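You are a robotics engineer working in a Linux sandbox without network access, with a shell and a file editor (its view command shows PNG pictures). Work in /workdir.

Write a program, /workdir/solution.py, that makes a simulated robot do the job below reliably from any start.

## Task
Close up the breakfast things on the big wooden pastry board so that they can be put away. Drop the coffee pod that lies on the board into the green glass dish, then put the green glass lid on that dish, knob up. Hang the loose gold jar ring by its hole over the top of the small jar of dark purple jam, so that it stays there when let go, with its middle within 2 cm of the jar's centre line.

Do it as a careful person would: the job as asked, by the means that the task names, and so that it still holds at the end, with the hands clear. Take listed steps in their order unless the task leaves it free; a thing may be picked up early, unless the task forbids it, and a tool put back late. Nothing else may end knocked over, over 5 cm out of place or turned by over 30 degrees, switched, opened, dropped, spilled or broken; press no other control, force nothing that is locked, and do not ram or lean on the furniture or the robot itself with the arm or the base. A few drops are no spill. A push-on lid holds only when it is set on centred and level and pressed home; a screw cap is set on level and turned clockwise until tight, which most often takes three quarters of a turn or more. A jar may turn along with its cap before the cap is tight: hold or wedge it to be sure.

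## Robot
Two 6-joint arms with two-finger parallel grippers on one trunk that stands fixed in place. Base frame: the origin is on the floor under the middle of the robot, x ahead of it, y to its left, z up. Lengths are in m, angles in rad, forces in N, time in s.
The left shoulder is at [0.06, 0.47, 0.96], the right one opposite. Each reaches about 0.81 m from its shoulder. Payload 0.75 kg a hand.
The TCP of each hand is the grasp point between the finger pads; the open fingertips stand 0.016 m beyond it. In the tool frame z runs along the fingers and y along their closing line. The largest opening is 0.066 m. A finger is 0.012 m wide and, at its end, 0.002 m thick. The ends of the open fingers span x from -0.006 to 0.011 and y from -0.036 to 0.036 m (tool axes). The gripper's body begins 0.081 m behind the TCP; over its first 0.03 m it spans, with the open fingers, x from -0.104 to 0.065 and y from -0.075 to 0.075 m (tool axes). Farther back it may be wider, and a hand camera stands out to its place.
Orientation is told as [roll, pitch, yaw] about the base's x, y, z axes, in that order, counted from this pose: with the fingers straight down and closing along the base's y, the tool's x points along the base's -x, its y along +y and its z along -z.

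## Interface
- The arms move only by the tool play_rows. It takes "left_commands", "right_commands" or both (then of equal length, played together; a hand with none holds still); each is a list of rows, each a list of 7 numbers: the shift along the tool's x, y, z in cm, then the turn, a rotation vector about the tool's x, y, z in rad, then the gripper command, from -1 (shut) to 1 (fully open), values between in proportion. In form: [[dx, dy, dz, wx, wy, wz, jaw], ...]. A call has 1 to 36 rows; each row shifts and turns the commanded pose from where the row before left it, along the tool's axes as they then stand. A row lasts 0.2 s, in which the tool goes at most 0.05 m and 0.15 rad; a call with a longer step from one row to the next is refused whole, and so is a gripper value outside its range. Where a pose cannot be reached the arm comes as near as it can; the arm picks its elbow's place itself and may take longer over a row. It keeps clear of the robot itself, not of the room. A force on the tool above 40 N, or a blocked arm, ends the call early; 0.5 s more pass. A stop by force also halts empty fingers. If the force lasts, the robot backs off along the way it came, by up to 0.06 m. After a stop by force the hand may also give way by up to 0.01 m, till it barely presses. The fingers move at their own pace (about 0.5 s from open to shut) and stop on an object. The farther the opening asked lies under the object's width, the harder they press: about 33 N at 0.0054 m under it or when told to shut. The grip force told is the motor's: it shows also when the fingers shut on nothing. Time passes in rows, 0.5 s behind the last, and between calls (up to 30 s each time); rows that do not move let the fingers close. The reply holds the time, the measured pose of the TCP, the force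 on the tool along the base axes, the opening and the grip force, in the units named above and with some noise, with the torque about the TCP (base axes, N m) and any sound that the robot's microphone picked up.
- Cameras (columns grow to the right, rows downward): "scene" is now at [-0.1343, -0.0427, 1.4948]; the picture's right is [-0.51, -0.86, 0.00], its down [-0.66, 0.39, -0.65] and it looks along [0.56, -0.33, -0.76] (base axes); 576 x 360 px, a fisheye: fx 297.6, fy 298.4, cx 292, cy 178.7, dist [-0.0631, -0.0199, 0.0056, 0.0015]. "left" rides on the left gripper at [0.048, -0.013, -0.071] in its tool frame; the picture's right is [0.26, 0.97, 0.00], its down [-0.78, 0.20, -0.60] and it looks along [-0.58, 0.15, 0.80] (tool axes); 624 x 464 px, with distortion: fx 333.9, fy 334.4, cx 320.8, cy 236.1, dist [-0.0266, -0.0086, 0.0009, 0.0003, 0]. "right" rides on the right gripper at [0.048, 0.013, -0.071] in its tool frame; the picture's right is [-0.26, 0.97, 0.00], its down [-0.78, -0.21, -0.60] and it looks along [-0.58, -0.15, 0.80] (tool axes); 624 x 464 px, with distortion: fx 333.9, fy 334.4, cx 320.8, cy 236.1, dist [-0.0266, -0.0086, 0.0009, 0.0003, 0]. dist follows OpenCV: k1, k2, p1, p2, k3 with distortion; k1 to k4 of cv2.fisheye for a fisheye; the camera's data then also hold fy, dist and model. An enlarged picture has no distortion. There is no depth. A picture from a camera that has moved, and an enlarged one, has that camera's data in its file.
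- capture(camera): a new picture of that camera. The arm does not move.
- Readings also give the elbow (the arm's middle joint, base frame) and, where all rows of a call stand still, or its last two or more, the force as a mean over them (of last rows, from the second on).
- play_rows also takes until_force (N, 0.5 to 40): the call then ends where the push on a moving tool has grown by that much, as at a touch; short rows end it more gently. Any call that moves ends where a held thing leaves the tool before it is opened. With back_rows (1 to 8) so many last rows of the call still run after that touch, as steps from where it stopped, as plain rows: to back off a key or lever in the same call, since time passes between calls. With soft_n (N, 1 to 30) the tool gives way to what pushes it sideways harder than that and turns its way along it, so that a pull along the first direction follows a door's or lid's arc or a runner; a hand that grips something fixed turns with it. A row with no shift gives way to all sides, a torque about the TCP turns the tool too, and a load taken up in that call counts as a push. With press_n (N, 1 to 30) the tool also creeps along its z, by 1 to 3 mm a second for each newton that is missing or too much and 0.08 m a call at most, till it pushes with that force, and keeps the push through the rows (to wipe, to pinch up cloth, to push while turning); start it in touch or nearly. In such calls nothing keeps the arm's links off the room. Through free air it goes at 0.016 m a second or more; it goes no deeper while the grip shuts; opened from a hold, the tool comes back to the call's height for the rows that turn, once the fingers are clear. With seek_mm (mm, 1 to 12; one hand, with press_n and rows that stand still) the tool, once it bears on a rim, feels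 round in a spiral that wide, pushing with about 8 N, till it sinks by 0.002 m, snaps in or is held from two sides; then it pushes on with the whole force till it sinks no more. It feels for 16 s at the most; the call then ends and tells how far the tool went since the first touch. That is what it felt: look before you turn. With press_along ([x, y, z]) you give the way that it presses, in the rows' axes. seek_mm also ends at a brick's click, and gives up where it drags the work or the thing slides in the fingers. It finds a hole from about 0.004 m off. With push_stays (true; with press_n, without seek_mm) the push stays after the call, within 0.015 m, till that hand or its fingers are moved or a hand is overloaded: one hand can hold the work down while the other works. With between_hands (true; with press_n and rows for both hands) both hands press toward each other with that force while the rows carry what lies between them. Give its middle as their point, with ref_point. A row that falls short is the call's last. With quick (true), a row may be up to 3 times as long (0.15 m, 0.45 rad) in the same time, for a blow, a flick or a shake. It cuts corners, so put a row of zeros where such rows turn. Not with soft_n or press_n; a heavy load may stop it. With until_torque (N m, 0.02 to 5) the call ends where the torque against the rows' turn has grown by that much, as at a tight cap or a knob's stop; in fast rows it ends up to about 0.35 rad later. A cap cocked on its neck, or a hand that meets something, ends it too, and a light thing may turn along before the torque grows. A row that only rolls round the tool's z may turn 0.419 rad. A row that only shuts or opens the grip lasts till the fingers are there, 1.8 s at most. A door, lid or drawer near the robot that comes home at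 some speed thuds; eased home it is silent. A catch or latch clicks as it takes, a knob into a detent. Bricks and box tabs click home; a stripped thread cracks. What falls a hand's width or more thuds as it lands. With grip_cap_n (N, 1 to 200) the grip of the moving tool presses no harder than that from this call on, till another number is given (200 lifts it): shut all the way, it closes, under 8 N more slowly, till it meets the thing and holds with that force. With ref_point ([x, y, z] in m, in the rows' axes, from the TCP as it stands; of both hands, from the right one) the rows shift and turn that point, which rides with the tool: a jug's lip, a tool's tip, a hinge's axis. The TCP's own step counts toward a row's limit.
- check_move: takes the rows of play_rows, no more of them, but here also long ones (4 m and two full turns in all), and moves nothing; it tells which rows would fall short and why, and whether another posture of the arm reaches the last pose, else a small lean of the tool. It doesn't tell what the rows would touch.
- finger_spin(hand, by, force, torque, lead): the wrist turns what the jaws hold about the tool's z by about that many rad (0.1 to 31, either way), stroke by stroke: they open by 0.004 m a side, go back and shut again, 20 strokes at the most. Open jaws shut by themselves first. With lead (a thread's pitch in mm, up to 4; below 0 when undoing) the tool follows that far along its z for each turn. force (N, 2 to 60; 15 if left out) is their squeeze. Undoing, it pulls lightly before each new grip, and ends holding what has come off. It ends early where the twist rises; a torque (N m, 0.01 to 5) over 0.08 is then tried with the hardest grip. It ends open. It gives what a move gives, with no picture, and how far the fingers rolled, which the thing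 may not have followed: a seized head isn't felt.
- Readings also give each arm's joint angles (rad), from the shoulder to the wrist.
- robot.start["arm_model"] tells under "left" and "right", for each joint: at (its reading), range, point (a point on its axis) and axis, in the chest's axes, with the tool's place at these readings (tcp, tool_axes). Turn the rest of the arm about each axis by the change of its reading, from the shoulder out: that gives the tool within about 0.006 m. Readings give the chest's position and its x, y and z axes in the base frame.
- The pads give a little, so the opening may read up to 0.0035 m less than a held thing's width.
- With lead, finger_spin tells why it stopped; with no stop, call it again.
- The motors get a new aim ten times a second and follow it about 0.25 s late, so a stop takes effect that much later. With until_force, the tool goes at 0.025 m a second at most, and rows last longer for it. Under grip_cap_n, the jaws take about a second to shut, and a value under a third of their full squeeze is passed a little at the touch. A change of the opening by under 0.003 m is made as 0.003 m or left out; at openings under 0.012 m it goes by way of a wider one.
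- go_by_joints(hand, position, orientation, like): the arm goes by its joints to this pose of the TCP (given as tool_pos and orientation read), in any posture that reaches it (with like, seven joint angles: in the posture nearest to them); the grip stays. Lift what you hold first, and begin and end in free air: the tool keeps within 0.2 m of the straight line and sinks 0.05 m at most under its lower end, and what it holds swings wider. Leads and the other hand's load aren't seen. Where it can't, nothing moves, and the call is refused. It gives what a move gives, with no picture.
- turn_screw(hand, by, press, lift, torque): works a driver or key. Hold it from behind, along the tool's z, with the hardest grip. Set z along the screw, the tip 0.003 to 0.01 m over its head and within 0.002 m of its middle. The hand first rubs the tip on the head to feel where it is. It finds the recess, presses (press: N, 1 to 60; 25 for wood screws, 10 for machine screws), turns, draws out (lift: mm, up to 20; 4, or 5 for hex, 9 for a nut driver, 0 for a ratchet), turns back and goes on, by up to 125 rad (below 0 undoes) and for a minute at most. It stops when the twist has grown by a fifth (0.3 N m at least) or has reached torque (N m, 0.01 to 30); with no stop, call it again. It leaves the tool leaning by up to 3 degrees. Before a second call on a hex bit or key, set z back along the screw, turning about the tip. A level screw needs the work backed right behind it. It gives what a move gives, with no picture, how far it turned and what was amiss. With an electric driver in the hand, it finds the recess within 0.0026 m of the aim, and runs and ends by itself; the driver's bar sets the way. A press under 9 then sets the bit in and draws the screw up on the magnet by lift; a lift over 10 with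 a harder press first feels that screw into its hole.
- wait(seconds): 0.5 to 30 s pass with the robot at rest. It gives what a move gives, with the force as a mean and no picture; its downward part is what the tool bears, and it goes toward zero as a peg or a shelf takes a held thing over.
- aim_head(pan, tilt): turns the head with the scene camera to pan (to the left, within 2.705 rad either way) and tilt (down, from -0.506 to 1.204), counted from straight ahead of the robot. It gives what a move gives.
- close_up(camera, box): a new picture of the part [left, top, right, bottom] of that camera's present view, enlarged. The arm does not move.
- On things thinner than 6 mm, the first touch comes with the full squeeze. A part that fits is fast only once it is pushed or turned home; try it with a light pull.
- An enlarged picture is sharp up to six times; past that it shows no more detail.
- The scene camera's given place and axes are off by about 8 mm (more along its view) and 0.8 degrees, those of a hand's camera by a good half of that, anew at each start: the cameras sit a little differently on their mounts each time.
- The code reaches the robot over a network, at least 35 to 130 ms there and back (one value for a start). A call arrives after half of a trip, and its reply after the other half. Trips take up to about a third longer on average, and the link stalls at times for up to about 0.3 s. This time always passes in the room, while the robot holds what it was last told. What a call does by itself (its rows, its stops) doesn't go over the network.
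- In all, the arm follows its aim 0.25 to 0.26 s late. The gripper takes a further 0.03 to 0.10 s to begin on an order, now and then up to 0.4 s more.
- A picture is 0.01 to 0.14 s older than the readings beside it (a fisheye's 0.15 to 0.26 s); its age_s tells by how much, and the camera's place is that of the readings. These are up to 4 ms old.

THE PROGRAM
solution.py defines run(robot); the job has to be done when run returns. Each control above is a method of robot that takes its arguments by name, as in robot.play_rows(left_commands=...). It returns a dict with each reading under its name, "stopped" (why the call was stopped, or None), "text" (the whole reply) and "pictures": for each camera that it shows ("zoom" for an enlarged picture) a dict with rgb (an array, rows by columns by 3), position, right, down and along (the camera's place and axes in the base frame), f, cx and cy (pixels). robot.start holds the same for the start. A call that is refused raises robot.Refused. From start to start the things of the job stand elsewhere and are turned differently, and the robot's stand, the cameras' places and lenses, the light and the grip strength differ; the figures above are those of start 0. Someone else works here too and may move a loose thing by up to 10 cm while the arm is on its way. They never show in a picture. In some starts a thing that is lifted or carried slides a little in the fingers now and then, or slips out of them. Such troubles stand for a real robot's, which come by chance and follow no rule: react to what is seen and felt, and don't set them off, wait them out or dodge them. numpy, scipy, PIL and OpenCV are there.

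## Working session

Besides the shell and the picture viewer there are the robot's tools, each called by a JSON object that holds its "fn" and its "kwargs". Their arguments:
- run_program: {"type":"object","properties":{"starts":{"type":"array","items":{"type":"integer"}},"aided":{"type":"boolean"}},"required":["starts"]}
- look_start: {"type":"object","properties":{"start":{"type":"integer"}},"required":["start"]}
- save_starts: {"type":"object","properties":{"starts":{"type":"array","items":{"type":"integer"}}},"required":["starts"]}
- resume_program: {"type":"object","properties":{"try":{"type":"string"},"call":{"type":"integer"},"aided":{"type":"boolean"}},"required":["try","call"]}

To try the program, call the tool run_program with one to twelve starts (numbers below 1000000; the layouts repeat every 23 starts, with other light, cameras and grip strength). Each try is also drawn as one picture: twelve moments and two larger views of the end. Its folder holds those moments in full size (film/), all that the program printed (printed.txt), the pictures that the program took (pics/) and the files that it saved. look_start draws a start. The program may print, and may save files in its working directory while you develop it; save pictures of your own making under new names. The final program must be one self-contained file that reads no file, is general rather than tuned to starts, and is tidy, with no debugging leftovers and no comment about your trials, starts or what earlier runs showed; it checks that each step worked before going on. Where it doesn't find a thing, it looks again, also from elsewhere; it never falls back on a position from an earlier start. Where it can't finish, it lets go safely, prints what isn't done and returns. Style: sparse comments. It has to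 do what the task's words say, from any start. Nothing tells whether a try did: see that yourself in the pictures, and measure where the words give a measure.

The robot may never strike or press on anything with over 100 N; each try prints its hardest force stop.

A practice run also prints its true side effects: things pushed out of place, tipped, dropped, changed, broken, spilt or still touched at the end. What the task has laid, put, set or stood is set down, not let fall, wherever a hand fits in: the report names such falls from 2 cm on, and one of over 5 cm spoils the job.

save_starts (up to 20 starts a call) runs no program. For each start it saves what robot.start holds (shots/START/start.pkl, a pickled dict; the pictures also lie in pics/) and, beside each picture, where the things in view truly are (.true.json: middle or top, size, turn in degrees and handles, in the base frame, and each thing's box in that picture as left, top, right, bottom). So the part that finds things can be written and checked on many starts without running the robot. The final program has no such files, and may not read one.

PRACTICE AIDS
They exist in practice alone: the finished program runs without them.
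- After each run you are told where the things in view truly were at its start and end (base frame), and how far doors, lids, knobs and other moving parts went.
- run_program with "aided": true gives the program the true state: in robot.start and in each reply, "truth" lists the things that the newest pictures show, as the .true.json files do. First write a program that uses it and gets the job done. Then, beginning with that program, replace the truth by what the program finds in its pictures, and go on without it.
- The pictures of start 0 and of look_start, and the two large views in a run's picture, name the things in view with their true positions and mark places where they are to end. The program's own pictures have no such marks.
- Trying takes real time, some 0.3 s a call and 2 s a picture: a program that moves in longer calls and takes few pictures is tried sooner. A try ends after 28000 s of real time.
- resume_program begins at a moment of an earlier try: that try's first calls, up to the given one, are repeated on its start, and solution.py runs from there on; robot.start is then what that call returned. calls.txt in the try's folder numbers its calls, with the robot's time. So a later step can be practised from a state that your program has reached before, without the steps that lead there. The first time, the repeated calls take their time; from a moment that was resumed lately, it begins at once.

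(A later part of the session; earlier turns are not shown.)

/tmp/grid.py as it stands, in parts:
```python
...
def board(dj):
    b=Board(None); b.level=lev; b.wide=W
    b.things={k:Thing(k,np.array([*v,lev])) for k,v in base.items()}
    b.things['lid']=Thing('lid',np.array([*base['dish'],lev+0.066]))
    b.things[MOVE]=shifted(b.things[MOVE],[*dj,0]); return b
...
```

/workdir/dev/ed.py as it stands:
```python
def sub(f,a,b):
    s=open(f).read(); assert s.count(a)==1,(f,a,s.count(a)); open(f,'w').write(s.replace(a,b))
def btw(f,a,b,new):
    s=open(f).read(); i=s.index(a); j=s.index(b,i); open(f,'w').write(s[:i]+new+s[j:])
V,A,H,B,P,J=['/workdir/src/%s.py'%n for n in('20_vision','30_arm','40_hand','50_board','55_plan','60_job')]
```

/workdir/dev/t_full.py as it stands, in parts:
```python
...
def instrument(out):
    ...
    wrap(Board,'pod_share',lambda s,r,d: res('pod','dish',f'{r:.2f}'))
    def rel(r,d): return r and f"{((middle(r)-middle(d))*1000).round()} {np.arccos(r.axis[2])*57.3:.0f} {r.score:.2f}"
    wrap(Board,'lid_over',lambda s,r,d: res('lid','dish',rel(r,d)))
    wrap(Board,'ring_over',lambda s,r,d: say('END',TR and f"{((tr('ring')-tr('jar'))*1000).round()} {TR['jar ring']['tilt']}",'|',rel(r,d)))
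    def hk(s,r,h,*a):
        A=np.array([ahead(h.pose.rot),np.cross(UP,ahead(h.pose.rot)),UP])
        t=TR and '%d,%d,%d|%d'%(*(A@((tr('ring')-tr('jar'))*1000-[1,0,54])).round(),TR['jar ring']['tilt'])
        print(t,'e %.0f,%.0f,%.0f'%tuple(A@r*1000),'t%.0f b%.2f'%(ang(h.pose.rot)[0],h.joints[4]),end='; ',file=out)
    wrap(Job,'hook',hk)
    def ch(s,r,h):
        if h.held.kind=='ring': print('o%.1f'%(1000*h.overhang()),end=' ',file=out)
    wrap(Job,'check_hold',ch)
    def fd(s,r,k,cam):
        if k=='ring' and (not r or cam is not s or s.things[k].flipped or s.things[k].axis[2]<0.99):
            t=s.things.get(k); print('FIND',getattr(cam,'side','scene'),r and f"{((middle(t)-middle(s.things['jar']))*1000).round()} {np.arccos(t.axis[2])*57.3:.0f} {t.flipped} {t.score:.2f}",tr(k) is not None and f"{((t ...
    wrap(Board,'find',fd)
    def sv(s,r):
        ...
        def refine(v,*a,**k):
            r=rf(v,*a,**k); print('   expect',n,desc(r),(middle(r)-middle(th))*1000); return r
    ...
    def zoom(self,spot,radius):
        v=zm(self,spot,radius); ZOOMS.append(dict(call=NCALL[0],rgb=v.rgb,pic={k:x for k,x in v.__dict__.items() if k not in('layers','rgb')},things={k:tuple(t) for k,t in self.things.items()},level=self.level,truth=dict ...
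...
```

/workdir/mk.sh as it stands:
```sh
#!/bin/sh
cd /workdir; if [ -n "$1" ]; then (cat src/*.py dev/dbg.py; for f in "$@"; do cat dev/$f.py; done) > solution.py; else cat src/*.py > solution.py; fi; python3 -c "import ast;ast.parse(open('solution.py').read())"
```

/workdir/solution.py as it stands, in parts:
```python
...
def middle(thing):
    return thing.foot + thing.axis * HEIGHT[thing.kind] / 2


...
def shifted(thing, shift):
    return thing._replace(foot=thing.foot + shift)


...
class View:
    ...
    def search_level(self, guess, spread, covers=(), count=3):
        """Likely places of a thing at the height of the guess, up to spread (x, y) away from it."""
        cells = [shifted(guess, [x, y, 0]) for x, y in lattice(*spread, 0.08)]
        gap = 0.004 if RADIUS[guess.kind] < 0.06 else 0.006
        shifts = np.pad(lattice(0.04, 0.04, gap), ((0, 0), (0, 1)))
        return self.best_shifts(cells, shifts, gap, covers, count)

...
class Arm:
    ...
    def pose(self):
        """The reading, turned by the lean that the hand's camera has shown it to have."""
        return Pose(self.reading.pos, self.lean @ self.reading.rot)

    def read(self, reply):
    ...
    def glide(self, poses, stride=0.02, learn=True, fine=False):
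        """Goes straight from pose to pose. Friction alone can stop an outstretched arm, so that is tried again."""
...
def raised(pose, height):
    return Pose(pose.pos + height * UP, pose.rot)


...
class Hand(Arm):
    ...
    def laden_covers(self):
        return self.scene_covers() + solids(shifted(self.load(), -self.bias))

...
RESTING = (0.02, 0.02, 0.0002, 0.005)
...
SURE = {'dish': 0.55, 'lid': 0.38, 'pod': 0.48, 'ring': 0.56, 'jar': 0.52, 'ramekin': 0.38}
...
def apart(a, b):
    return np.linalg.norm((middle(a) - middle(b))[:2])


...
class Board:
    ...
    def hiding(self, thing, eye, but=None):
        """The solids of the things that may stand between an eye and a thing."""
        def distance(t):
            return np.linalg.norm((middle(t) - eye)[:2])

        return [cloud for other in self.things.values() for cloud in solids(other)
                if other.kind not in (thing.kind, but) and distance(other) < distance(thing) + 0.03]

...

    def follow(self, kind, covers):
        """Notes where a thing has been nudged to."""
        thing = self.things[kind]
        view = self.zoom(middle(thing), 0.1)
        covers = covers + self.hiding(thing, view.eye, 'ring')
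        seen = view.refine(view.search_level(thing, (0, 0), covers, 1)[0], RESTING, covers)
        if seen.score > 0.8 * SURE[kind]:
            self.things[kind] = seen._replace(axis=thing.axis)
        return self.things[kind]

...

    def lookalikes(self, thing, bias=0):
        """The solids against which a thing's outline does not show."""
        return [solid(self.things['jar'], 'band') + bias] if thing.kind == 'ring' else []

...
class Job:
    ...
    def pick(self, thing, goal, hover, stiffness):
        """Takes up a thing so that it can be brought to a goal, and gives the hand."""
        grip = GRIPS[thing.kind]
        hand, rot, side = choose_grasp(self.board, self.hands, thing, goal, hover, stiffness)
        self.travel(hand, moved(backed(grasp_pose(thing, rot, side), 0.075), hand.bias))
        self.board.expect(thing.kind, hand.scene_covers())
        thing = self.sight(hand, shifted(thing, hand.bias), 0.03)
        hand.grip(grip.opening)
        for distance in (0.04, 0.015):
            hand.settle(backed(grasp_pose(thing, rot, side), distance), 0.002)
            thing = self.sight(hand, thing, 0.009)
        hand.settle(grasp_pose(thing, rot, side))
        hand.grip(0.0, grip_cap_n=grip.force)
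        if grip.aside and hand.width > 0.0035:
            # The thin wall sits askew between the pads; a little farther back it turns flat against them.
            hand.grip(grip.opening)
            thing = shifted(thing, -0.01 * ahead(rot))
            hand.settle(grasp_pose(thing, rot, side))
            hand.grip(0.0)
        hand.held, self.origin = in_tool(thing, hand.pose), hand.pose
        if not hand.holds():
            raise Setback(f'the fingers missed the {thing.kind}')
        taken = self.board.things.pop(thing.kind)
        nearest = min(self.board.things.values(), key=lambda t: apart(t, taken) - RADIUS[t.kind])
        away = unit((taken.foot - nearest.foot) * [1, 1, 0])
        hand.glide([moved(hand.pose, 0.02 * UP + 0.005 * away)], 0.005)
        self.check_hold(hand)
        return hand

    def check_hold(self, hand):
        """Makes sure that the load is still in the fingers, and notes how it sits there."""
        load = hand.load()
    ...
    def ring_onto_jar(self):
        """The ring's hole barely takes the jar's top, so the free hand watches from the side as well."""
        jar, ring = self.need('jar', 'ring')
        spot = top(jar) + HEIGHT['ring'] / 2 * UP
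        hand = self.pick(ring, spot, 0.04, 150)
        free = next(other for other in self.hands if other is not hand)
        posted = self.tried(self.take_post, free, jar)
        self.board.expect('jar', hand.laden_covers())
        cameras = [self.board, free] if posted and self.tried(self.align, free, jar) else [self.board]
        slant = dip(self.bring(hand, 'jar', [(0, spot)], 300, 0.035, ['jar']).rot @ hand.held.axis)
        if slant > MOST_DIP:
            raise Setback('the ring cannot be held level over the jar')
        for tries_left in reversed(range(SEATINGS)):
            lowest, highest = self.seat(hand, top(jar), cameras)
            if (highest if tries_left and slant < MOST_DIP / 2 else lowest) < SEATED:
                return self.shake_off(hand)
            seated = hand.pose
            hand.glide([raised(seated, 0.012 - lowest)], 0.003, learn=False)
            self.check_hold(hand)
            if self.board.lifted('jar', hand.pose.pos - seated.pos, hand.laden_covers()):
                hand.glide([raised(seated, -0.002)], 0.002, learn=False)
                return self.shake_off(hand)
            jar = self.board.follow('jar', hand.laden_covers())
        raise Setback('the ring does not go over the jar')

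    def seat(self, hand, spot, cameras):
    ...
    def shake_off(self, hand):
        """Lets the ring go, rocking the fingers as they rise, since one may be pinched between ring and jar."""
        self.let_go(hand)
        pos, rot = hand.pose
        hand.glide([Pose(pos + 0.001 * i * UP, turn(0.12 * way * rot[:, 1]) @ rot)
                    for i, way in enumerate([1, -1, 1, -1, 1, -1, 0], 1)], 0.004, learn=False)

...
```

{"fn": "run_program", "kwargs": {"starts": [8,12,15,5,19,10,3], "aided": true}}

```text
start 8: the program ran to its end; ended at 140 s after 141 calls; force stops 0; side effects: jar band is still touched; picture: runs/081_start8/film.png
truly, at the start (base frame, m): coffee pod middle [0.457, 0.235, 0.956], turned 0.0 degrees; candy dish middle [0.477, 0.015, 0.967], turned 0.0 degrees; candy dish lid middle [0.477, -0.135, 0.983], turned 0.0 degrees; jar ring middle [0.459, 0.14, 0.942], turned 0.0 degrees; preserve jar middle [0.552, 0.13, 0.98], turned 0.0 degrees; ramekin middle [0.547, 0.245, 0.957], turned 0.0 degrees
truly, at the end (base frame, m): coffee pod middle [0.457, 0.235, 0.956], turned 0.0 degrees; candy dish middle [0.477, 0.015, 0.967], turned 0.0 degrees; candy dish lid middle [0.477, -0.135, 0.983], turned 0.0 degrees; jar ring middle [0.564, 0.126, 1.056], turned -29.0 degrees; preserve jar middle [0.562, 0.124, 0.98], turned -10.0 degrees; ramekin middle [0.547, 0.245, 0.957], turned 0.0 degrees; pastry board middle [0.797, 0.052, 0.922], turned -1.0 degrees
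truly, parts that move: island top drawer slides from 0 (shut) to 410 (open) mm: 0 at the start, 0 to 0 on the way, 0 at the end
o7 3,1,0|1 1,0,-1|2 1,1,-5|1 h-5 j3 y-6  z0 r22 a27 s0.66
o7 3,2,0|1 0,1,-3|8 0,1,-4|8 h-2 j2 y0  z0 r23 a30 s0.65
o7 3,2,-1|1 0,1,-4|10 -1,1,-3|11 h0 j2 y0  z0 r22 a29 s0.64
o6 -1,1,1|13 -4,0,-4|12 -3,0,-1|13 h5 j4 y-3  z0 r23 a31 s0.65

start 12: the program ran to its end; ended at 121 s after 142 calls; force stops 0; side effects: jar band is still touched; picture: runs/081_start12/film.png
truly, at the start (base frame, m): coffee pod middle [0.555, 0.226, 0.956], turned 0.0 degrees; candy dish middle [0.575, 0.006, 0.967], turned 0.0 degrees; candy dish lid middle [0.575, -0.144, 0.983], turned 0.0 degrees; jar ring middle [0.557, 0.131, 0.942], turned 0.0 degrees; preserve jar middle [0.65, 0.121, 0.98], turned 0.0 degrees
truly, at the end (base frame, m): coffee pod middle [0.555, 0.226, 0.956], turned 0.0 degrees; candy dish middle [0.575, 0.006, 0.967], turned 0.0 degrees; candy dish lid middle [0.575, -0.144, 0.983], turned 0.0 degrees; jar ring middle [0.657, 0.115, 1.045], turned -73.0 degrees; preserve jar middle [0.655, 0.116, 0.98], turned 1.0 degrees; ramekin middle [0.645, 0.236, 0.957], turned 0.0 degrees; pastry board middle [0.895, 0.043, 0.922], turned -1.0 degrees
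truly, parts that move: island top drawer slides from 0 (shut) to 410 (open) mm: 0 at the start, 0 to 0 on the way, 0 at the end
o8 2,-1,-6|1 1,-2,-7|1 h-6 j2 y-2  z0 r21 a29 s0.56
o9 2,-1,-6|1 h-6 j3 y0  z0 r24 a13 s0.50
o8 2,-1,-7|1 1,0,-8|1 h-8 j2 y2  z0 r25 a6 s0.23
o9 2,-2,-8|1 1,-2,-8|1 h-8 j2 y-1  z0 r19 a28 s0.58

start 15: the program ran to its end; ended at 135 s after 150 calls; force stops 0; side effects: jar band is still touched; picture: runs/081_start15/film.png
truly, at the start (base frame, m): coffee pod middle [0.503, 0.135, 0.956], turned 0.0 degrees; candy dish middle [0.523, -0.085, 0.967], turned 0.0 degrees; candy dish lid middle [0.523, -0.235, 0.983], turned 0.0 degrees; jar ring middle [0.505, 0.04, 0.942], turned 0.0 degrees; preserve jar middle [0.598, 0.03, 0.98], turned 0.0 degrees
truly, at the end (base frame, m): coffee pod middle [0.503, 0.135, 0.956], turned 0.0 degrees; candy dish middle [0.523, -0.085, 0.967], turned 0.0 degrees; candy dish lid middle [0.523, -0.235, 0.983], turned 0.0 degrees; jar ring middle [0.608, 0.016, 1.043], turned -58.0 degrees; preserve jar middle [0.606, 0.019, 0.98], turned 11.0 degrees; ramekin middle [0.593, 0.145, 0.957], turned 0.0 degrees; pastry board middle [0.843, -0.048, 0.922], turned -1.0 degrees
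truly, parts that move: island top drawer slides from 0 (shut) to 410 (open) mm: 0 at the start, 0 to 0 on the way, 0 at the end
o8 1,-2,-5|1 1,-2,-3|1 h-3 j5 y8  z0 r15 a18 s0.64
o8 3,-1,-2|3 1,-2,-5|2 2,-1,-5|2 h-5 j2 y3  z0 r18 a23 s0.61
o8 3,-1,-2|5 1,0,-3|7 2,0,-2|6 h0 j1 y1  z0 r17 a22 s0.57
o6 1,-3,-5|3 2,-2,-5|3 h-5 j2 y-1  z0 r14 a17 s0.51

start 5: the program ran to its end; ended at 131 s after 139 calls; force stops 0; side effects: jar band is still touched; picture: runs/081_start5/film.png
truly, at the start (base frame, m): coffee pod middle [0.38, 0.185, 0.956], turned 0.0 degrees; candy dish middle [0.4, -0.035, 0.967], turned 0.0 degrees; candy dish lid middle [0.4, -0.185, 0.983], turned 0.0 degrees; jar ring middle [0.382, 0.09, 0.942], turned 0.0 degrees; preserve jar middle [0.475, 0.08, 0.98], turned 0.0 degrees; ramekin middle [0.47, 0.195, 0.957], turned 0.0 degrees
truly, at the end (base frame, m): coffee pod middle [0.38, 0.185, 0.956], turned 0.0 degrees; candy dish middle [0.4, -0.035, 0.967], turned 0.0 degrees; candy dish lid middle [0.4, -0.185, 0.983], turned 0.0 degrees; jar ring middle [0.48, 0.069, 1.045], turned -36.0 degrees; preserve jar middle [0.479, 0.067, 0.98], turned 5.0 degrees; ramekin middle [0.47, 0.195, 0.957], turned 0.0 degrees; pastry board middle [0.72, 0.002, 0.922], turned -1.0 degrees
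truly, parts that move: island top drawer slides from 0 (shut) to 410 (open) mm: 0 at the start, 0 to 0 on the way, 0 at the end
o4 1,0,-1|1 0,0,-3|1 h-3 j3 y5  z0 r17 a21 s0.59
o4 1,0,-2|1 0,0,-3|1 0,-1,-3|1 h-3 j5 y1  z0 r17 a19 s0.59
o4 0,0,-2|0 0,0,-3|0 0,0,-3|1 h-3 j3 y0  z0 r16 a18 s0.59
o4 h-3 j4 y-2  z0 r13 a16 s0.59

start 19: the program ran to its end; ended at 192 s after 188 calls; force stops 0; side effects: jar band is still touched; picture: runs/081_start19/film.png
truly, at the start (base frame, m): coffee pod middle [0.555, 0.159, 0.956], turned 0.0 degrees; candy dish middle [0.575, -0.061, 0.967], turned 0.0 degrees; candy dish lid middle [0.575, -0.211, 0.983], turned 0.0 degrees; jar ring middle [0.557, 0.064, 0.942], turned 0.0 degrees; preserve jar middle [0.65, 0.054, 0.98], turned 0.0 degrees
truly, at the end (base frame, m): coffee pod middle [0.555, 0.159, 0.956], turned 0.0 degrees; candy dish middle [0.575, -0.061, 0.967], turned 0.0 degrees; candy dish lid middle [0.575, -0.211, 0.983], turned 0.0 degrees; jar ring middle [0.659, 0.051, 1.041], turned -14.0 degrees; preserve jar middle [0.657, 0.052, 0.98], turned 3.0 degrees; ramekin middle [0.645, 0.169, 0.957], turned 0.0 degrees; pastry board middle [0.895, -0.024, 0.922], turned -1.0 degrees
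truly, parts that move: island top drawer slides from 0 (shut) to 410 (open) mm: 0 at the start, 0 to 0 on the way, 0 at the end
o9 1,0,-4|6 1,0,-10|4 h-7 j1 y4 the ring has slid to the ends of the fingers
o7 4,0,-4|4 2,1,-3|6 1,0,-5|5 h-2 j1 y1  z0 r12 a19 s0.50
o7 2,0,-4|7 1,0,-5|6 1,0,-5|5 h-3 j1 y-1  z0 r12 a19 s0.52
o7 3,-1,-3|6 2,1,-5|4 1,0,-5|3 h-3 j1 y0  z0 r12 a17 s0.53

start 10: the program ran to its end; ended at 112 s after 130 calls; force stops 0; side effects: jar band is still touched; picture: runs/081_start10/film.png
truly, at the start (base frame, m): coffee pod middle [0.4, 0.135, 0.956], turned 0.0 degrees; candy dish middle [0.42, -0.085, 0.967], turned 0.0 degrees; candy dish lid middle [0.42, -0.235, 0.983], turned 0.0 degrees; jar ring middle [0.402, 0.04, 0.942], turned 0.0 degrees; preserve jar middle [0.495, 0.03, 0.98], turned 0.0 degrees; ramekin middle [0.49, 0.145, 0.957], turned 0.0 degrees
truly, at the end (base frame, m): coffee pod middle [0.4, 0.135, 0.956], turned 0.0 degrees; candy dish middle [0.42, -0.085, 0.967], turned 0.0 degrees; candy dish lid middle [0.42, -0.235, 0.983], turned 0.0 degrees; jar ring middle [0.501, 0.015, 1.049], turned -42.0 degrees; preserve jar middle [0.501, 0.017, 0.98], turned 5.0 degrees; ramekin middle [0.49, 0.145, 0.957], turned 0.0 degrees; pastry board middle [0.74, -0.048, 0.922], turned -1.0 degrees
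truly, parts that move: island top drawer slides from 0 (shut) to 410 (open) mm: 0 at the start, 0 to 0 on the way, 0 at the end
o7 1,1,-6|1 1,0,-6|1 h-7 j4 y3  z0 r18 a20 s0.61
o7 2,0,-6|1 h-5 j5 y0  z0 r18 a19 s0.63
o7 3,1,-7|0 2,1,-6|0 h-6 j3 y-1  z0 r19 a23 s0.62
o7 2,0,0|0 0,0,-5|1 h-5 j3 y1  z0 r20 a23 s0.61

start 3: the program ran to its end; ended at 81 s after 76 calls; force stops 0; side effects: none; picture: runs/081_start3/film.png
truly, at the start (base frame, m): coffee pod middle [0.441, 0.235, 0.956], turned 0.0 degrees; candy dish middle [0.461, 0.015, 0.967], turned 0.0 degrees; candy dish lid middle [0.461, -0.135, 0.983], turned 0.0 degrees; jar ring middle [0.443, 0.14, 0.942], turned 0.0 degrees; preserve jar middle [0.536, 0.13, 0.98], turned 0.0 degrees; ramekin middle [0.531, 0.245, 0.957], turned 0.0 degrees
truly, at the end (base frame, m): coffee pod middle [0.441, 0.235, 0.956], turned 0.0 degrees; candy dish middle [0.461, 0.015, 0.967], turned 0.0 degrees; candy dish lid middle [0.461, -0.135, 0.983], turned 0.0 degrees; jar ring middle [0.535, 0.128, 1.004], turned -36.0 degrees; preserve jar middle [0.534, 0.128, 0.98], turned -1.0 degrees; ramekin middle [0.531, 0.245, 0.957], turned 0.0 degrees
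truly, parts that move: island top drawer slides from 0 (shut) to 410 (open) mm: 0 at the start, 0 to 0 on the way, 0 at the end
o8 2,1,-2|3 0,0,-2|5 1,1,-2|5 h-0 j2 y-1 UP z7 r9 a1 s0.60
```

```bash
cd /workdir && cat > /tmp/e.py <<'EOF'
exec(open('/workdir/dev/ed.py').read())
sub(J,"""            self.check_hold(hand)
            if self.board.lifted('jar', hand.pose.pos - seated.pos, hand.laden_covers()):
                hand.glide([raised(seated, -0.002)], 0.002, learn=False)
                return self.shake_off(hand)
""","""            if self.board.lifted('jar', hand.pose.pos - seated.pos, hand.laden_covers()):
                # The jar hangs in the ring, so the ring is over it after all.
                hand.glide([raised(seated, -0.002)], 0.002, learn=False)
                return self.shake_off(hand)
            self.check_hold(hand)
""")
s=open(B).read()
a=s.index("    def follow(self"); b=s.index("    def lookalikes(self")
new='''    def near(self, guess, covers):
        """A standing thing within a few centimetres of a guess and at its height, or None."""
        view = self.zoom(middle(guess), 0.1)
        covers = covers + self.hiding(guess, view.eye, 'ring')
        seen = view.refine(view.search_level(guess, (0, 0), covers, 1)[0], RESTING, covers)
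        return seen._replace(axis=guess.axis) if seen.score > 0.8 * SURE[guess.kind] else None

    def follow(self, kind, covers):
        """Notes where a thing has been nudged to."""
        self.things[kind] = self.near(self.things[kind], covers) or self.things[kind]
        return self.things[kind]

    def lifted(self, kind, rise, covers):
        """Whether a thing has come up with a hand."""
        guess = shifted(self.things[kind], rise)
        seen = self.near(guess, covers)
        return bool(seen) and apart(seen, guess) < min(0.4 * rise[2], 0.007)

'''
open(B,'w').write(s[:a]+new+s[b:])
EOF
python3 /tmp/e.py && sed -i "s/wrap(Job,'hook',hk)/wrap(Job,'seat',hk)/; s/'e %.0f,%.0f,%.0f'%tuple(A@r\*1000)/'h %.0f,%.0f'%tuple(r*1000)/" dev/t_full.py && ./mk.sh && awk 'length>120' solution.py | wc -l && python3 -m pyflakes solution.py; wc -l solution.py; cp solution.py bak/solution_082.py; cp -r src bak/src_082
```

```text
0
1214 solution.py
python3.13: No module named pyflakes
```

{"fn": "run_program", "kwargs": {"starts": [135,136,137,138,139,140,141,142,144,145,146,147]}}

```text
start 135: the program ran to its end; ended at 168 s after 171 calls; force stops 0; side effects: none; picture: runs/082_start135/film.png
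truly, at the start (base frame, m): coffee pod middle [0.481, 0.135, 0.956], turned 0.0 degrees; candy dish middle [0.501, -0.085, 0.967], turned 0.0 degrees; candy dish lid middle [0.501, -0.235, 0.983], turned 0.0 degrees; jar ring middle [0.483, 0.04, 0.942], turned 0.0 degrees; preserve jar middle [0.576, 0.03, 0.98], turned 0.0 degrees
truly, at the end (base frame, m): candy dish middle [0.501, -0.085, 0.967], turned 0.0 degrees; candy dish lid middle [0.502, -0.083, 1.049], turned 35.0 degrees; jar ring middle [0.582, 0.029, 1.004], turned -34.0 degrees; preserve jar middle [0.579, 0.03, 0.98], turned -4.0 degrees
truly, parts that move: island top drawer slides from 0 (shut) to 410 (open) mm: 0 at the start, 0 to 0 on the way, 0 at the end
Setback: the pod has been moved
Done.

start 136: the program ran to its end; ended at 162 s after 154 calls; force stops 0; side effects: none; picture: runs/082_start136/film.png
truly, at the start (base frame, m): coffee pod middle [0.505, 0.185, 0.956], turned 0.0 degrees; candy dish middle [0.525, -0.035, 0.967], turned 0.0 degrees; candy dish lid middle [0.525, -0.185, 0.983], turned 0.0 degrees; jar ring middle [0.507, 0.09, 0.942], turned 0.0 degrees; preserve jar middle [0.6, 0.08, 0.98], turned 0.0 degrees
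truly, at the end (base frame, m): candy dish middle [0.525, -0.035, 0.967], turned 0.0 degrees; candy dish lid middle [0.527, -0.037, 1.049], turned 25.0 degrees; jar ring middle [0.607, 0.079, 1.004], turned -29.0 degrees; preserve jar middle [0.604, 0.081, 0.98], turned -8.0 degrees
truly, parts that move: island top drawer slides from 0 (shut) to 410 (open) mm: 0 at the start, 0 to 0 on the way, 0 at the end
Done.

start 137: the program ran to its end; ended at 184 s after 177 calls; force stops 0; side effects: none; picture: runs/082_start137/film.png
truly, at the start (base frame, m): coffee pod middle [0.451, 0.235, 0.956], turned 0.0 degrees; candy dish middle [0.471, 0.015, 0.967], turned 0.0 degrees; candy dish lid middle [0.471, -0.135, 0.983], turned 0.0 degrees; jar ring middle [0.453, 0.14, 0.942], turned 0.0 degrees; preserve jar middle [0.546, 0.13, 0.98], turned 0.0 degrees; ramekin middle [0.541, 0.245, 0.957], turned 0.0 degrees
truly, at the end (base frame, m): candy dish middle [0.471, 0.015, 0.967], turned 0.0 degrees; candy dish lid middle [0.472, 0.015, 1.049], turned 26.0 degrees; jar ring middle [0.551, 0.128, 1.004], turned -26.0 degrees; preserve jar middle [0.549, 0.129, 0.98], turned -3.0 degrees; ramekin middle [0.541, 0.245, 0.957], turned 0.0 degrees
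truly, parts that move: island top drawer slides from 0 (shut) to 410 (open) mm: 0 at the start, 0 to 0 on the way, 0 at the end
Setback: the lid has been moved
Done.

start 138: the program ran to its end; ended at 166 s after 158 calls; force stops 0; side effects: none; picture: runs/082_start138/film.png
truly, at the start (base frame, m): coffee pod middle [0.485, 0.135, 0.956], turned 0.0 degrees; candy dish middle [0.505, -0.085, 0.967], turned 0.0 degrees; candy dish lid middle [0.505, -0.235, 0.983], turned 0.0 degrees; jar ring middle [0.487, 0.04, 0.942], turned 0.0 degrees; preserve jar middle [0.58, 0.03, 0.98], turned 0.0 degrees
truly, at the end (base frame, m): candy dish middle [0.505, -0.085, 0.967], turned 0.0 degrees; candy dish lid middle [0.505, -0.085, 1.049], turned 36.0 degrees; jar ring middle [0.586, 0.028, 1.004], turned -34.0 degrees; preserve jar middle [0.584, 0.029, 0.98], turned -5.0 degrees
truly, parts that move: island top drawer slides from 0 (shut) to 410 (open) mm: 0 at the start, 0 to 0 on the way, 0 at the end
Done.

start 139: the program ran to its end; ended at 154 s after 144 calls; force stops 0; side effects: none; picture: runs/082_start139/film.png
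truly, at the start (base frame, m): coffee pod middle [0.421, 0.135, 0.956], turned 0.0 degrees; candy dish middle [0.441, -0.085, 0.967], turned 0.0 degrees; candy dish lid middle [0.441, -0.235, 0.983], turned 0.0 degrees; jar ring middle [0.423, 0.04, 0.942], turned 0.0 degrees; preserve jar middle [0.516, 0.03, 0.98], turned 0.0 degrees; ramekin middle [0.511, 0.145, 0.957], turned 0.0 degrees
truly, at the end (base frame, m): candy dish middle [0.441, -0.085, 0.967], turned 0.0 degrees; candy dish lid middle [0.443, -0.082, 1.049], turned 40.0 degrees; jar ring middle [0.52, 0.031, 1.004], turned 12.0 degrees; preserve jar middle [0.518, 0.03, 0.98], turned -3.0 degrees; ramekin middle [0.511, 0.145, 0.957], turned 0.0 degrees
truly, parts that move: island top drawer slides from 0 (shut) to 410 (open) mm: 0 at the start, 0 to 0 on the way, 0 at the end
Done.

start 140: the program ran to its end; ended at 157 s after 159 calls; force stops 0; side effects: none; picture: runs/082_start140/film.png
truly, at the start (base frame, m): coffee pod middle [0.38, 0.135, 0.956], turned 0.0 degrees; candy dish middle [0.4, -0.085, 0.967], turned 0.0 degrees; candy dish lid middle [0.4, -0.235, 0.983], turned 0.0 degrees; jar ring middle [0.382, 0.04, 0.942], turned 0.0 degrees; preserve jar middle [0.475, 0.03, 0.98], turned 0.0 degrees; ramekin middle [0.47, 0.145, 0.957], turned 0.0 degrees
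truly, at the end (base frame, m): candy dish middle [0.4, -0.085, 0.967], turned 0.0 degrees; candy dish lid middle [0.398, -0.084, 1.049], turned 34.0 degrees; jar ring middle [0.479, 0.03, 1.004], turned 15.0 degrees; preserve jar middle [0.477, 0.029, 0.98], turned -3.0 degrees; ramekin middle [0.47, 0.145, 0.957], turned 0.0 degrees
Done.

start 141: the program ran to its end; ended at 162 s after 153 calls; force stops 0; side effects: none; picture: runs/082_start141/film.png
truly, at the start (base frame, m): coffee pod middle [0.441, 0.235, 0.956], turned 0.0 degrees; candy dish middle [0.461, 0.015, 0.967], turned 0.0 degrees; candy dish lid middle [0.461, -0.135, 0.983], turned 0.0 degrees; jar ring middle [0.443, 0.14, 0.942], turned 0.0 degrees; preserve jar middle [0.536, 0.13, 0.98], turned 0.0 degrees; ramekin middle [0.531, 0.245, 0.957], turned 0.0 degrees
truly, at the end (base frame, m): candy dish middle [0.461, 0.015, 0.967], turned 0.0 degrees; candy dish lid middle [0.462, 0.015, 1.049], turned 25.0 degrees; jar ring middle [0.541, 0.127, 1.004], turned -24.0 degrees; preserve jar middle [0.539, 0.129, 0.98], turned -2.0 degrees; ramekin middle [0.531, 0.245, 0.957], turned 0.0 degrees
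truly, parts that move: island top drawer slides from 0 (shut) to 410 (open) mm: 0 at the start, 0 to 0 on the way, 0 at the end
Done.

start 142: the program ran to its end; ended at 177 s after 159 calls; force stops 0; side effects: none; picture: runs/082_start142/film.png
truly, at the start (base frame, m): coffee pod middle [0.459, 0.135, 0.956], turned 0.0 degrees; candy dish middle [0.479, -0.085, 0.967], turned 0.0 degrees; candy dish lid middle [0.479, -0.235, 0.983], turned 0.0 degrees; jar ring middle [0.461, 0.04, 0.942], turned 0.0 degrees; preserve jar middle [0.554, 0.03, 0.98], turned 0.0 degrees
truly, at the end (base frame, m): candy dish middle [0.479, -0.085, 0.967], turned 0.0 degrees; candy dish lid middle [0.479, -0.083, 1.049], turned 37.0 degrees; jar ring middle [0.552, 0.029, 1.004], turned -30.0 degrees; preserve jar middle [0.55, 0.03, 0.98], turned -3.0 degrees
truly, parts that move: island top drawer slides from 0 (shut) to 410 (open) mm: 0 at the start, 0 to 0 on the way, 0 at the end
Done.

start 144: the program ran to its end; ended at 170 s after 172 calls; force stops 0; side effects: none; picture: runs/082_start144/film.png
truly, at the start (base frame, m): coffee pod middle [0.389, 0.235, 0.956], turned 0.0 degrees; candy dish middle [0.409, 0.015, 0.967], turned 0.0 degrees; candy dish lid middle [0.409, -0.135, 0.983], turned 0.0 degrees; jar ring middle [0.391, 0.14, 0.942], turned 0.0 degrees; preserve jar middle [0.484, 0.13, 0.98], turned 0.0 degrees; ramekin middle [0.479, 0.245, 0.957], turned 0.0 degrees
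truly, at the end (base frame, m): candy dish middle [0.409, 0.015, 0.967], turned 0.0 degrees; candy dish lid middle [0.406, 0.015, 1.049], turned 31.0 degrees; jar ring middle [0.49, 0.129, 1.004], turned -28.0 degrees; preserve jar middle [0.488, 0.13, 0.98], turned -4.0 degrees; ramekin middle [0.479, 0.245, 0.957], turned 0.0 degrees
truly, parts that move: island top drawer slides from 0 (shut) to 410 (open) mm: 0 at the start, 0 to 0 on the way, 0 at the end
Done.

start 145: the program ran to its end; ended at 169 s after 165 calls; force stops 0; side effects: none; picture: runs/082_start145/film.png
truly, at the start (base frame, m): coffee pod middle [0.394, 0.135, 0.956], turned 0.0 degrees; candy dish middle [0.414, -0.085, 0.967], turned 0.0 degrees; candy dish lid middle [0.414, -0.235, 0.983], turned 0.0 degrees; jar ring middle [0.396, 0.04, 0.942], turned 0.0 degrees; preserve jar middle [0.489, 0.03, 0.98], turned 0.0 degrees; ramekin middle [0.484, 0.145, 0.957], turned 0.0 degrees
truly, at the end (base frame, m): candy dish middle [0.414, -0.085, 0.967], turned 0.0 degrees; candy dish lid middle [0.412, -0.083, 1.049], turned 39.0 degrees; jar ring middle [0.492, 0.031, 1.004], turned 9.0 degrees; preserve jar middle [0.49, 0.03, 0.98], turned -1.0 degrees; ramekin middle [0.484, 0.145, 0.957], turned 0.0 degrees
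truly, parts that move: island top drawer slides from 0 (shut) to 410 (open) mm: 0 at the start, 0 to 0 on the way, 0 at the end
Setback: the lid has been moved
Done.

start 146: the program ran to its end; ended at 165 s after 161 calls; force stops 0; side effects: none; picture: runs/082_start146/film.png
truly, at the start (base frame, m): coffee pod middle [0.457, 0.235, 0.956], turned 0.0 degrees; candy dish middle [0.477, 0.015, 0.967], turned 0.0 degrees; candy dish lid middle [0.477, -0.135, 0.983], turned 0.0 degrees; jar ring middle [0.459, 0.14, 0.942], turned 0.0 degrees; preserve jar middle [0.552, 0.13, 0.98], turned 0.0 degrees; ramekin middle [0.547, 0.245, 0.957], turned 0.0 degrees
truly, at the end (base frame, m): candy dish middle [0.477, 0.015, 0.967], turned 0.0 degrees; candy dish lid middle [0.476, 0.016, 1.049], turned 20.0 degrees; jar ring middle [0.556, 0.129, 1.005], turned -21.0 degrees; preserve jar middle [0.553, 0.13, 0.98], turned -2.0 degrees; ramekin middle [0.547, 0.245, 0.957], turned 0.0 degrees
truly, parts that move: island top drawer slides from 0 (shut) to 410 (open) mm: 0 at the start, 0 to 0 on the way, 0 at the end
Done.

start 147: the program ran to its end; ended at 157 s after 159 calls; force stops 0; side effects: none; picture: runs/082_start147/film.png
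truly, at the start (base frame, m): coffee pod middle [0.475, 0.185, 0.956], turned 0.0 degrees; candy dish middle [0.495, -0.035, 0.967], turned 0.0 degrees; candy dish lid middle [0.495, -0.185, 0.983], turned 0.0 degrees; jar ring middle [0.477, 0.09, 0.942], turned 0.0 degrees; preserve jar middle [0.57, 0.08, 0.98], turned 0.0 degrees; ramekin middle [0.565, 0.195, 0.957], turned 0.0 degrees
truly, at the end (base frame, m): candy dish middle [0.495, -0.035, 0.967], turned 0.0 degrees; candy dish lid middle [0.495, -0.034, 1.049], turned 39.0 degrees; jar ring middle [0.567, 0.076, 1.004], turned -33.0 degrees; preserve jar middle [0.565, 0.077, 0.98], turned 0.0 degrees; ramekin middle [0.565, 0.195, 0.957], turned 0.0 degrees
truly, parts that move: island top drawer slides from 0 (shut) to 410 (open) mm: 0 at the start, 0 to 0 on the way, 0 at the end
Done.
```

{"fn": "run_program", "kwargs": {"starts": [148,149,150,151,152,153,154,155,156,157,166,173]}}

```text
start 148: the program ran to its end; ended at 141 s after 139 calls; force stops 0; side effects: none; picture: runs/083_start148/film.png
truly, at the start (base frame, m): coffee pod middle [0.4, 0.135, 0.956], turned 0.0 degrees; candy dish middle [0.42, -0.085, 0.967], turned 0.0 degrees; candy dish lid middle [0.42, -0.235, 0.983], turned 0.0 degrees; jar ring middle [0.402, 0.04, 0.942], turned 0.0 degrees; preserve jar middle [0.495, 0.03, 0.98], turned 0.0 degrees; ramekin middle [0.49, 0.145, 0.957], turned 0.0 degrees
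truly, at the end (base frame, m): candy dish middle [0.42, -0.085, 0.967], turned 0.0 degrees; candy dish lid middle [0.422, -0.082, 1.049], turned 40.0 degrees; jar ring middle [0.498, 0.03, 1.004], turned 14.0 degrees; preserve jar middle [0.496, 0.029, 0.98], turned -1.0 degrees; ramekin middle [0.49, 0.145, 0.957], turned 0.0 degrees
truly, parts that move: island top drawer slides from 0 (shut) to 410 (open) mm: 0 at the start, 0 to 0 on the way, 0 at the end
Done.

start 149: the program ran to its end; ended at 154 s after 149 calls; force stops 0; side effects: none; picture: runs/083_start149/film.png
truly, at the start (base frame, m): coffee pod middle [0.489, 0.185, 0.956], turned 0.0 degrees; candy dish middle [0.509, -0.035, 0.967], turned 0.0 degrees; candy dish lid middle [0.509, -0.185, 0.983], turned 0.0 degrees; jar ring middle [0.491, 0.09, 0.942], turned 0.0 degrees; preserve jar middle [0.584, 0.08, 0.98], turned 0.0 degrees; ramekin middle [0.579, 0.195, 0.957], turned 0.0 degrees
truly, at the end (base frame, m): candy dish middle [0.509, -0.035, 0.967], turned 0.0 degrees; candy dish lid middle [0.508, -0.033, 1.049], turned 26.0 degrees; jar ring middle [0.588, 0.08, 1.004], turned -26.0 degrees; preserve jar middle [0.586, 0.081, 0.98], turned -2.0 degrees; ramekin middle [0.579, 0.195, 0.957], turned 0.0 degrees
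truly, parts that move: island top drawer slides from 0 (shut) to 410 (open) mm: 0 at the start, 0 to 0 on the way, 0 at the end
Done.

start 150: the program ran to its end; ended at 280 s after 269 calls; force stops 0; side effects: none; picture: runs/083_start150/film.png
truly, at the start (base frame, m): coffee pod middle [0.555, 0.226, 0.956], turned 0.0 degrees; candy dish middle [0.575, 0.006, 0.967], turned 0.0 degrees; candy dish lid middle [0.575, -0.144, 0.983], turned 0.0 degrees; jar ring middle [0.557, 0.131, 0.942], turned 0.0 degrees; preserve jar middle [0.65, 0.121, 0.98], turned 0.0 degrees
truly, at the end (base frame, m): coffee pod middle [0.588, 0.004, 0.963], turned -13.0 degrees; candy dish middle [0.575, 0.006, 0.967], turned 0.0 degrees; candy dish lid middle [0.581, 0.007, 1.049], turned -3.0 degrees; jar ring middle [0.653, 0.116, 1.004], turned -21.0 degrees; preserve jar middle [0.65, 0.117, 0.98], turned 1.0 degrees
truly, parts that move: island top drawer slides from 0 (shut) to 410 (open) mm: 0 at the start, 0 to 0 on the way, 0 at the end
Setback: the right arm was stopped: stopped in row 6 (right hand): the held thing left the tool; the commanded pose is now the measured one
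Setback: the ring has slid to the ends of the fingers
Done.

start 151: the program ran to its end; ended at 288 s after 330 calls; force stops 0; side effects: preserve tipped; preserve was pushed out of place; picture: runs/083_start151/film.png
truly, at the start (base frame, m): coffee pod middle [0.474, 0.185, 0.956], turned 0.0 degrees; candy dish middle [0.494, -0.035, 0.967], turned 0.0 degrees; candy dish lid middle [0.494, -0.185, 0.983], turned 0.0 degrees; jar ring middle [0.476, 0.09, 0.942], turned 0.0 degrees; preserve jar middle [0.569, 0.08, 0.98], turned 0.0 degrees; ramekin middle [0.564, 0.195, 0.957], turned 0.0 degrees
truly, at the end (base frame, m): candy dish middle [0.494, -0.035, 0.967], turned 0.0 degrees; candy dish lid middle [0.493, -0.034, 1.049], turned 34.0 degrees; jar ring middle [0.367, 0.2, 0.918], turned 10.0 degrees; preserve jar middle [0.646, 0.056, 0.967], turned 69.0 degrees; ramekin middle [0.564, 0.195, 0.957], turned 0.0 degrees
truly, parts that move: island top drawer slides from 0 (shut) to 410 (open) mm: 0 at the start, 0 to 0 on the way, 0 at the end
Setback: the ring has slid to the ends of the fingers
Setback: the left arm was stopped: stopped in row 6 (left hand): the held thing left the tool; the commanded pose is now the measured one
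Setback: the jar has been moved
Setback: the lid cannot be seen from the side
Setback: the lid cannot be seen from the side
Setback: the jar was not found
Setback: the lid cannot be seen from the side
Setback: the lid cannot be seen from the side
Setback: the jar was not found
Setback: the lid cannot be seen from the side
Setback: the lid cannot be seen from the side
Setback: the jar was not found
Setback: the lid cannot be seen from the side
Setback: the lid cannot be seen from the side
Setback: the jar was not found
Not done: ring onto jar

start 152: the program ran to its end; ended at 166 s after 153 calls; force stops 0; side effects: none; picture: runs/083_start152/film.png
truly, at the start (base frame, m): coffee pod middle [0.495, 0.185, 0.956], turned 0.0 degrees; candy dish middle [0.515, -0.035, 0.967], turned 0.0 degrees; candy dish lid middle [0.515, -0.185, 0.983], turned 0.0 degrees; jar ring middle [0.497, 0.09, 0.942], turned 0.0 degrees; preserve jar middle [0.59, 0.08, 0.98], turned 0.0 degrees; ramekin middle [0.585, 0.195, 0.957], turned 0.0 degrees
truly, at the end (base frame, m): candy dish middle [0.515, -0.035, 0.967], turned 0.0 degrees; candy dish lid middle [0.515, -0.036, 1.049], turned 33.0 degrees; jar ring middle [0.594, 0.078, 1.004], turned -21.0 degrees; preserve jar middle [0.592, 0.079, 0.98], turned 0.0 degrees; ramekin middle [0.585, 0.195, 0.957], turned 0.0 degrees
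truly, parts that move: island top drawer slides from 0 (shut) to 410 (open) mm: 0 at the start, 0 to 0 on the way, 0 at the end
Done.

start 153: the program ran to its end; ended at 152 s after 150 calls; force stops 0; side effects: none; picture: runs/083_start153/film.png
truly, at the start (base frame, m): coffee pod middle [0.503, 0.135, 0.956], turned 0.0 degrees; candy dish middle [0.523, -0.085, 0.967], turned 0.0 degrees; candy dish lid middle [0.523, -0.235, 0.983], turned 0.0 degrees; jar ring middle [0.505, 0.04, 0.942], turned 0.0 degrees; preserve jar middle [0.598, 0.03, 0.98], turned 0.0 degrees
truly, at the end (base frame, m): candy dish middle [0.523, -0.085, 0.967], turned 0.0 degrees; candy dish lid middle [0.524, -0.087, 1.049], turned 26.0 degrees; jar ring middle [0.604, 0.028, 1.004], turned -28.0 degrees; preserve jar middle [0.601, 0.029, 0.98], turned -5.0 degrees
truly, parts that move: island top drawer slides from 0 (shut) to 410 (open) mm: 0 at the start, 0 to 0 on the way, 0 at the end
Done.

start 154: the program ran to its end; ended at 167 s after 153 calls; force stops 0; side effects: none; picture: runs/083_start154/film.png
truly, at the start (base frame, m): coffee pod middle [0.463, 0.185, 0.956], turned 0.0 degrees; candy dish middle [0.483, -0.035, 0.967], turned 0.0 degrees; candy dish lid middle [0.483, -0.185, 0.983], turned 0.0 degrees; jar ring middle [0.465, 0.09, 0.942], turned 0.0 degrees; preserve jar middle [0.558, 0.08, 0.98], turned 0.0 degrees; ramekin middle [0.553, 0.195, 0.957], turned 0.0 degrees
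truly, at the end (base frame, m): candy dish middle [0.483, -0.035, 0.967], turned 0.0 degrees; candy dish lid middle [0.482, -0.034, 1.049], turned 39.0 degrees; jar ring middle [0.564, 0.079, 1.004], turned -29.0 degrees; preserve jar middle [0.562, 0.08, 0.98], turned -7.0 degrees; ramekin middle [0.553, 0.195, 0.957], turned 0.0 degrees
truly, parts that move: island top drawer slides from 0 (shut) to 410 (open) mm: 0 at the start, 0 to 0 on the way, 0 at the end
Done.

start 155: the program ran to its end; ended at 171 s after 159 calls; force stops 0; side effects: none; picture: runs/083_start155/film.png
truly, at the start (base frame, m): coffee pod middle [0.464, 0.135, 0.956], turned 0.0 degrees; candy dish middle [0.484, -0.085, 0.967], turned 0.0 degrees; candy dish lid middle [0.484, -0.235, 0.983], turned 0.0 degrees; jar ring middle [0.466, 0.04, 0.942], turned 0.0 degrees; preserve jar middle [0.559, 0.03, 0.98], turned 0.0 degrees
truly, at the end (base frame, m): candy dish middle [0.484, -0.085, 0.967], turned 0.0 degrees; candy dish lid middle [0.481, -0.084, 1.049], turned 41.0 degrees; jar ring middle [0.564, 0.029, 1.004], turned -35.0 degrees; preserve jar middle [0.562, 0.03, 0.98], turned -5.0 degrees
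truly, parts that move: island top drawer slides from 0 (shut) to 410 (open) mm: 0 at the start, 0 to 0 on the way, 0 at the end
Done.

start 156: the program ran to its end; ended at 144 s after 143 calls; force stops 0; side effects: none; picture: runs/083_start156/film.png
truly, at the start (base frame, m): coffee pod middle [0.494, 0.185, 0.956], turned 0.0 degrees; candy dish middle [0.514, -0.035, 0.967], turned 0.0 degrees; candy dish lid middle [0.514, -0.185, 0.983], turned 0.0 degrees; jar ring middle [0.496, 0.09, 0.942], turned 0.0 degrees; preserve jar middle [0.589, 0.08, 0.98], turned 0.0 degrees
truly, at the end (base frame, m): candy dish middle [0.514, -0.035, 0.967], turned 0.0 degrees; candy dish lid middle [0.514, -0.035, 1.049], turned 28.0 degrees; jar ring middle [0.586, 0.075, 1.004], turned -28.0 degrees; preserve jar middle [0.584, 0.076, 0.98], turned 0.0 degrees; ramekin middle [0.584, 0.195, 0.957], turned 0.0 degrees
truly, parts that move: island top drawer slides from 0 (shut) to 410 (open) mm: 0 at the start, 0 to 0 on the way, 0 at the end
Done.

start 157: the program ran to its end; ended at 143 s after 144 calls; force stops 0; side effects: none; picture: runs/083_start157/film.png
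truly, at the start (base frame, m): coffee pod middle [0.555, 0.159, 0.956], turned 0.0 degrees; candy dish middle [0.575, -0.061, 0.967], turned 0.0 degrees; candy dish lid middle [0.575, -0.211, 0.983], turned 0.0 degrees; jar ring middle [0.557, 0.064, 0.942], turned 0.0 degrees; preserve jar middle [0.65, 0.054, 0.98], turned 0.0 degrees
truly, at the end (base frame, m): coffee pod middle [0.578, -0.049, 0.963], turned -45.0 degrees; candy dish middle [0.575, -0.061, 0.967], turned 0.0 degrees; candy dish lid middle [0.58, -0.061, 1.049], turned 44.0 degrees; jar ring middle [0.652, 0.049, 1.004], turned -12.0 degrees; preserve jar middle [0.65, 0.05, 0.98], turned 3.0 degrees
truly, parts that move: island top drawer slides from 0 (shut) to 410 (open) mm: 0 at the start, 0 to 0 on the way, 0 at the end
Done.

start 166: the program ran to its end; ended at 151 s after 151 calls; force stops 0; side effects: none; picture: runs/083_start166/film.png
truly, at the start (base frame, m): coffee pod middle [0.38, 0.185, 0.956], turned 0.0 degrees; candy dish middle [0.4, -0.035, 0.967], turned 0.0 degrees; candy dish lid middle [0.4, -0.185, 0.983], turned 0.0 degrees; jar ring middle [0.382, 0.09, 0.942], turned 0.0 degrees; preserve jar middle [0.475, 0.08, 0.98], turned 0.0 degrees; ramekin middle [0.47, 0.195, 0.957], turned 0.0 degrees
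truly, at the end (base frame, m): coffee pod middle [0.396, -0.028, 0.963], turned -78.0 degrees; candy dish middle [0.4, -0.035, 0.967], turned 0.0 degrees; candy dish lid middle [0.404, -0.033, 1.049], turned 44.0 degrees; jar ring middle [0.482, 0.079, 1.004], turned 22.0 degrees; preserve jar middle [0.479, 0.079, 0.98], turned -6.0 degrees; ramekin middle [0.47, 0.195, 0.957], turned 0.0 degrees
truly, parts that move: island top drawer slides from 0 (shut) to 410 (open) mm: 0 at the start, 0 to 0 on the way, 0 at the end
Done.

start 173: the program ran to its end; ended at 191 s after 205 calls; force stops 1, the hardest at 40 N; side effects: none; picture: runs/083_start173/film.png
truly, at the start (base frame, m): coffee pod middle [0.555, 0.226, 0.956], turned 0.0 degrees; candy dish middle [0.575, 0.006, 0.967], turned 0.0 degrees; candy dish lid middle [0.575, -0.144, 0.983], turned 0.0 degrees; jar ring middle [0.557, 0.131, 0.942], turned 0.0 degrees; preserve jar middle [0.65, 0.121, 0.98], turned 0.0 degrees; ramekin middle [0.645, 0.236, 0.957], turned 0.0 degrees
truly, at the end (base frame, m): candy dish middle [0.575, 0.006, 0.967], turned 0.0 degrees; candy dish lid middle [0.578, 0.006, 1.049], turned 2.0 degrees; jar ring middle [0.656, 0.12, 1.004], turned 35.0 degrees; preserve jar middle [0.654, 0.119, 0.98], turned 6.0 degrees
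truly, parts that move: island top drawer slides from 0 (shut) to 410 (open) mm: 0 at the start, 0 to 0 on the way, 0 at the end
Setback: the pod is not where it was
Setback: the pod is not where it was
Done.
```

```bash
cd /workdir && ls runs/082_start135/film; ls runs/082_start135/pics | grep png | tr '\n' ' '; cat runs/082_start135/pics/011_zoom.json
```

```text
00_0s.png
01_7s.png
02_30s.png
03_42s.png
04_52s.png
05_66s.png
06_83s.png
07_96s.png
08_109s.png
09_125s.png
10_153s.png
11_168s.png
000_left.png 000_right.png 000_scene.png 003_left.png 006_right.png 010_scene.png 011_zoom.png 012_zoom.png 013_zoom.png 014_zoom.png 015_zoom.png 016_zoom.png 017_zoom.png 018_zoom.png 019_zoom.png 020_zoom.png 021_zoom.png 022_zoom.png 023_zoom.png 027_zoom.png 033_zoom.png 034_zoom.png 035_zoom.png 036_zoom.png 037_zoom.png 038_zoom.png 039_zoom.png 040_zoom.png 041_zoom.png 042_zoom.png 043_zoom.png 044_zoom.png 045_zoom.png 049_left.png 053_left.png 056_left.png 061_left.png 066_left.png 067_zoom.png 068_zoom.png 077_zoom.png 078_zoom.png 079_zoom.png 080_zoom.png 081_zoom.png 082_zoom.png 083_zoom.png 084_zoom.png 085_zoom.png 086_zoom.png 087_zoom.png 092_zoom.png 093_right.png 098_right.png 100_right.png 106_right.png 110_right.png 111_zoom.png 112_zoom.png 124_zoom.png 125_zoom.png 126_zoom.png 127_zoom.png 131_zoom.png 132_left.png 136_left.png 139_left.png 150_left.png 154_right.png 155_zoom.png 156_zoom.png 157_zoom.png 158_zoom.png 161_left.png 162_zoom.png 163_zoom.png 164_zoom.png 165_zoom.png 168_zoom.png 169_zoom.png 175_zoom.png 176_zoom.png 178_zoom.png 179_zoom.png 192_zoom.png 193_zoom.png 194_zoom.png {"position": [-0.1164, -0.0001, 1.5048], "right": [-0.0015, -1.0, 0.0], "down": [-0.6813, 0.001, -0.732], "along": [0.732, -0.0011, -0.6813], "f": 498.7, "cx":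 289.1, "cy": 301.2, "age_s": 0.221}
```

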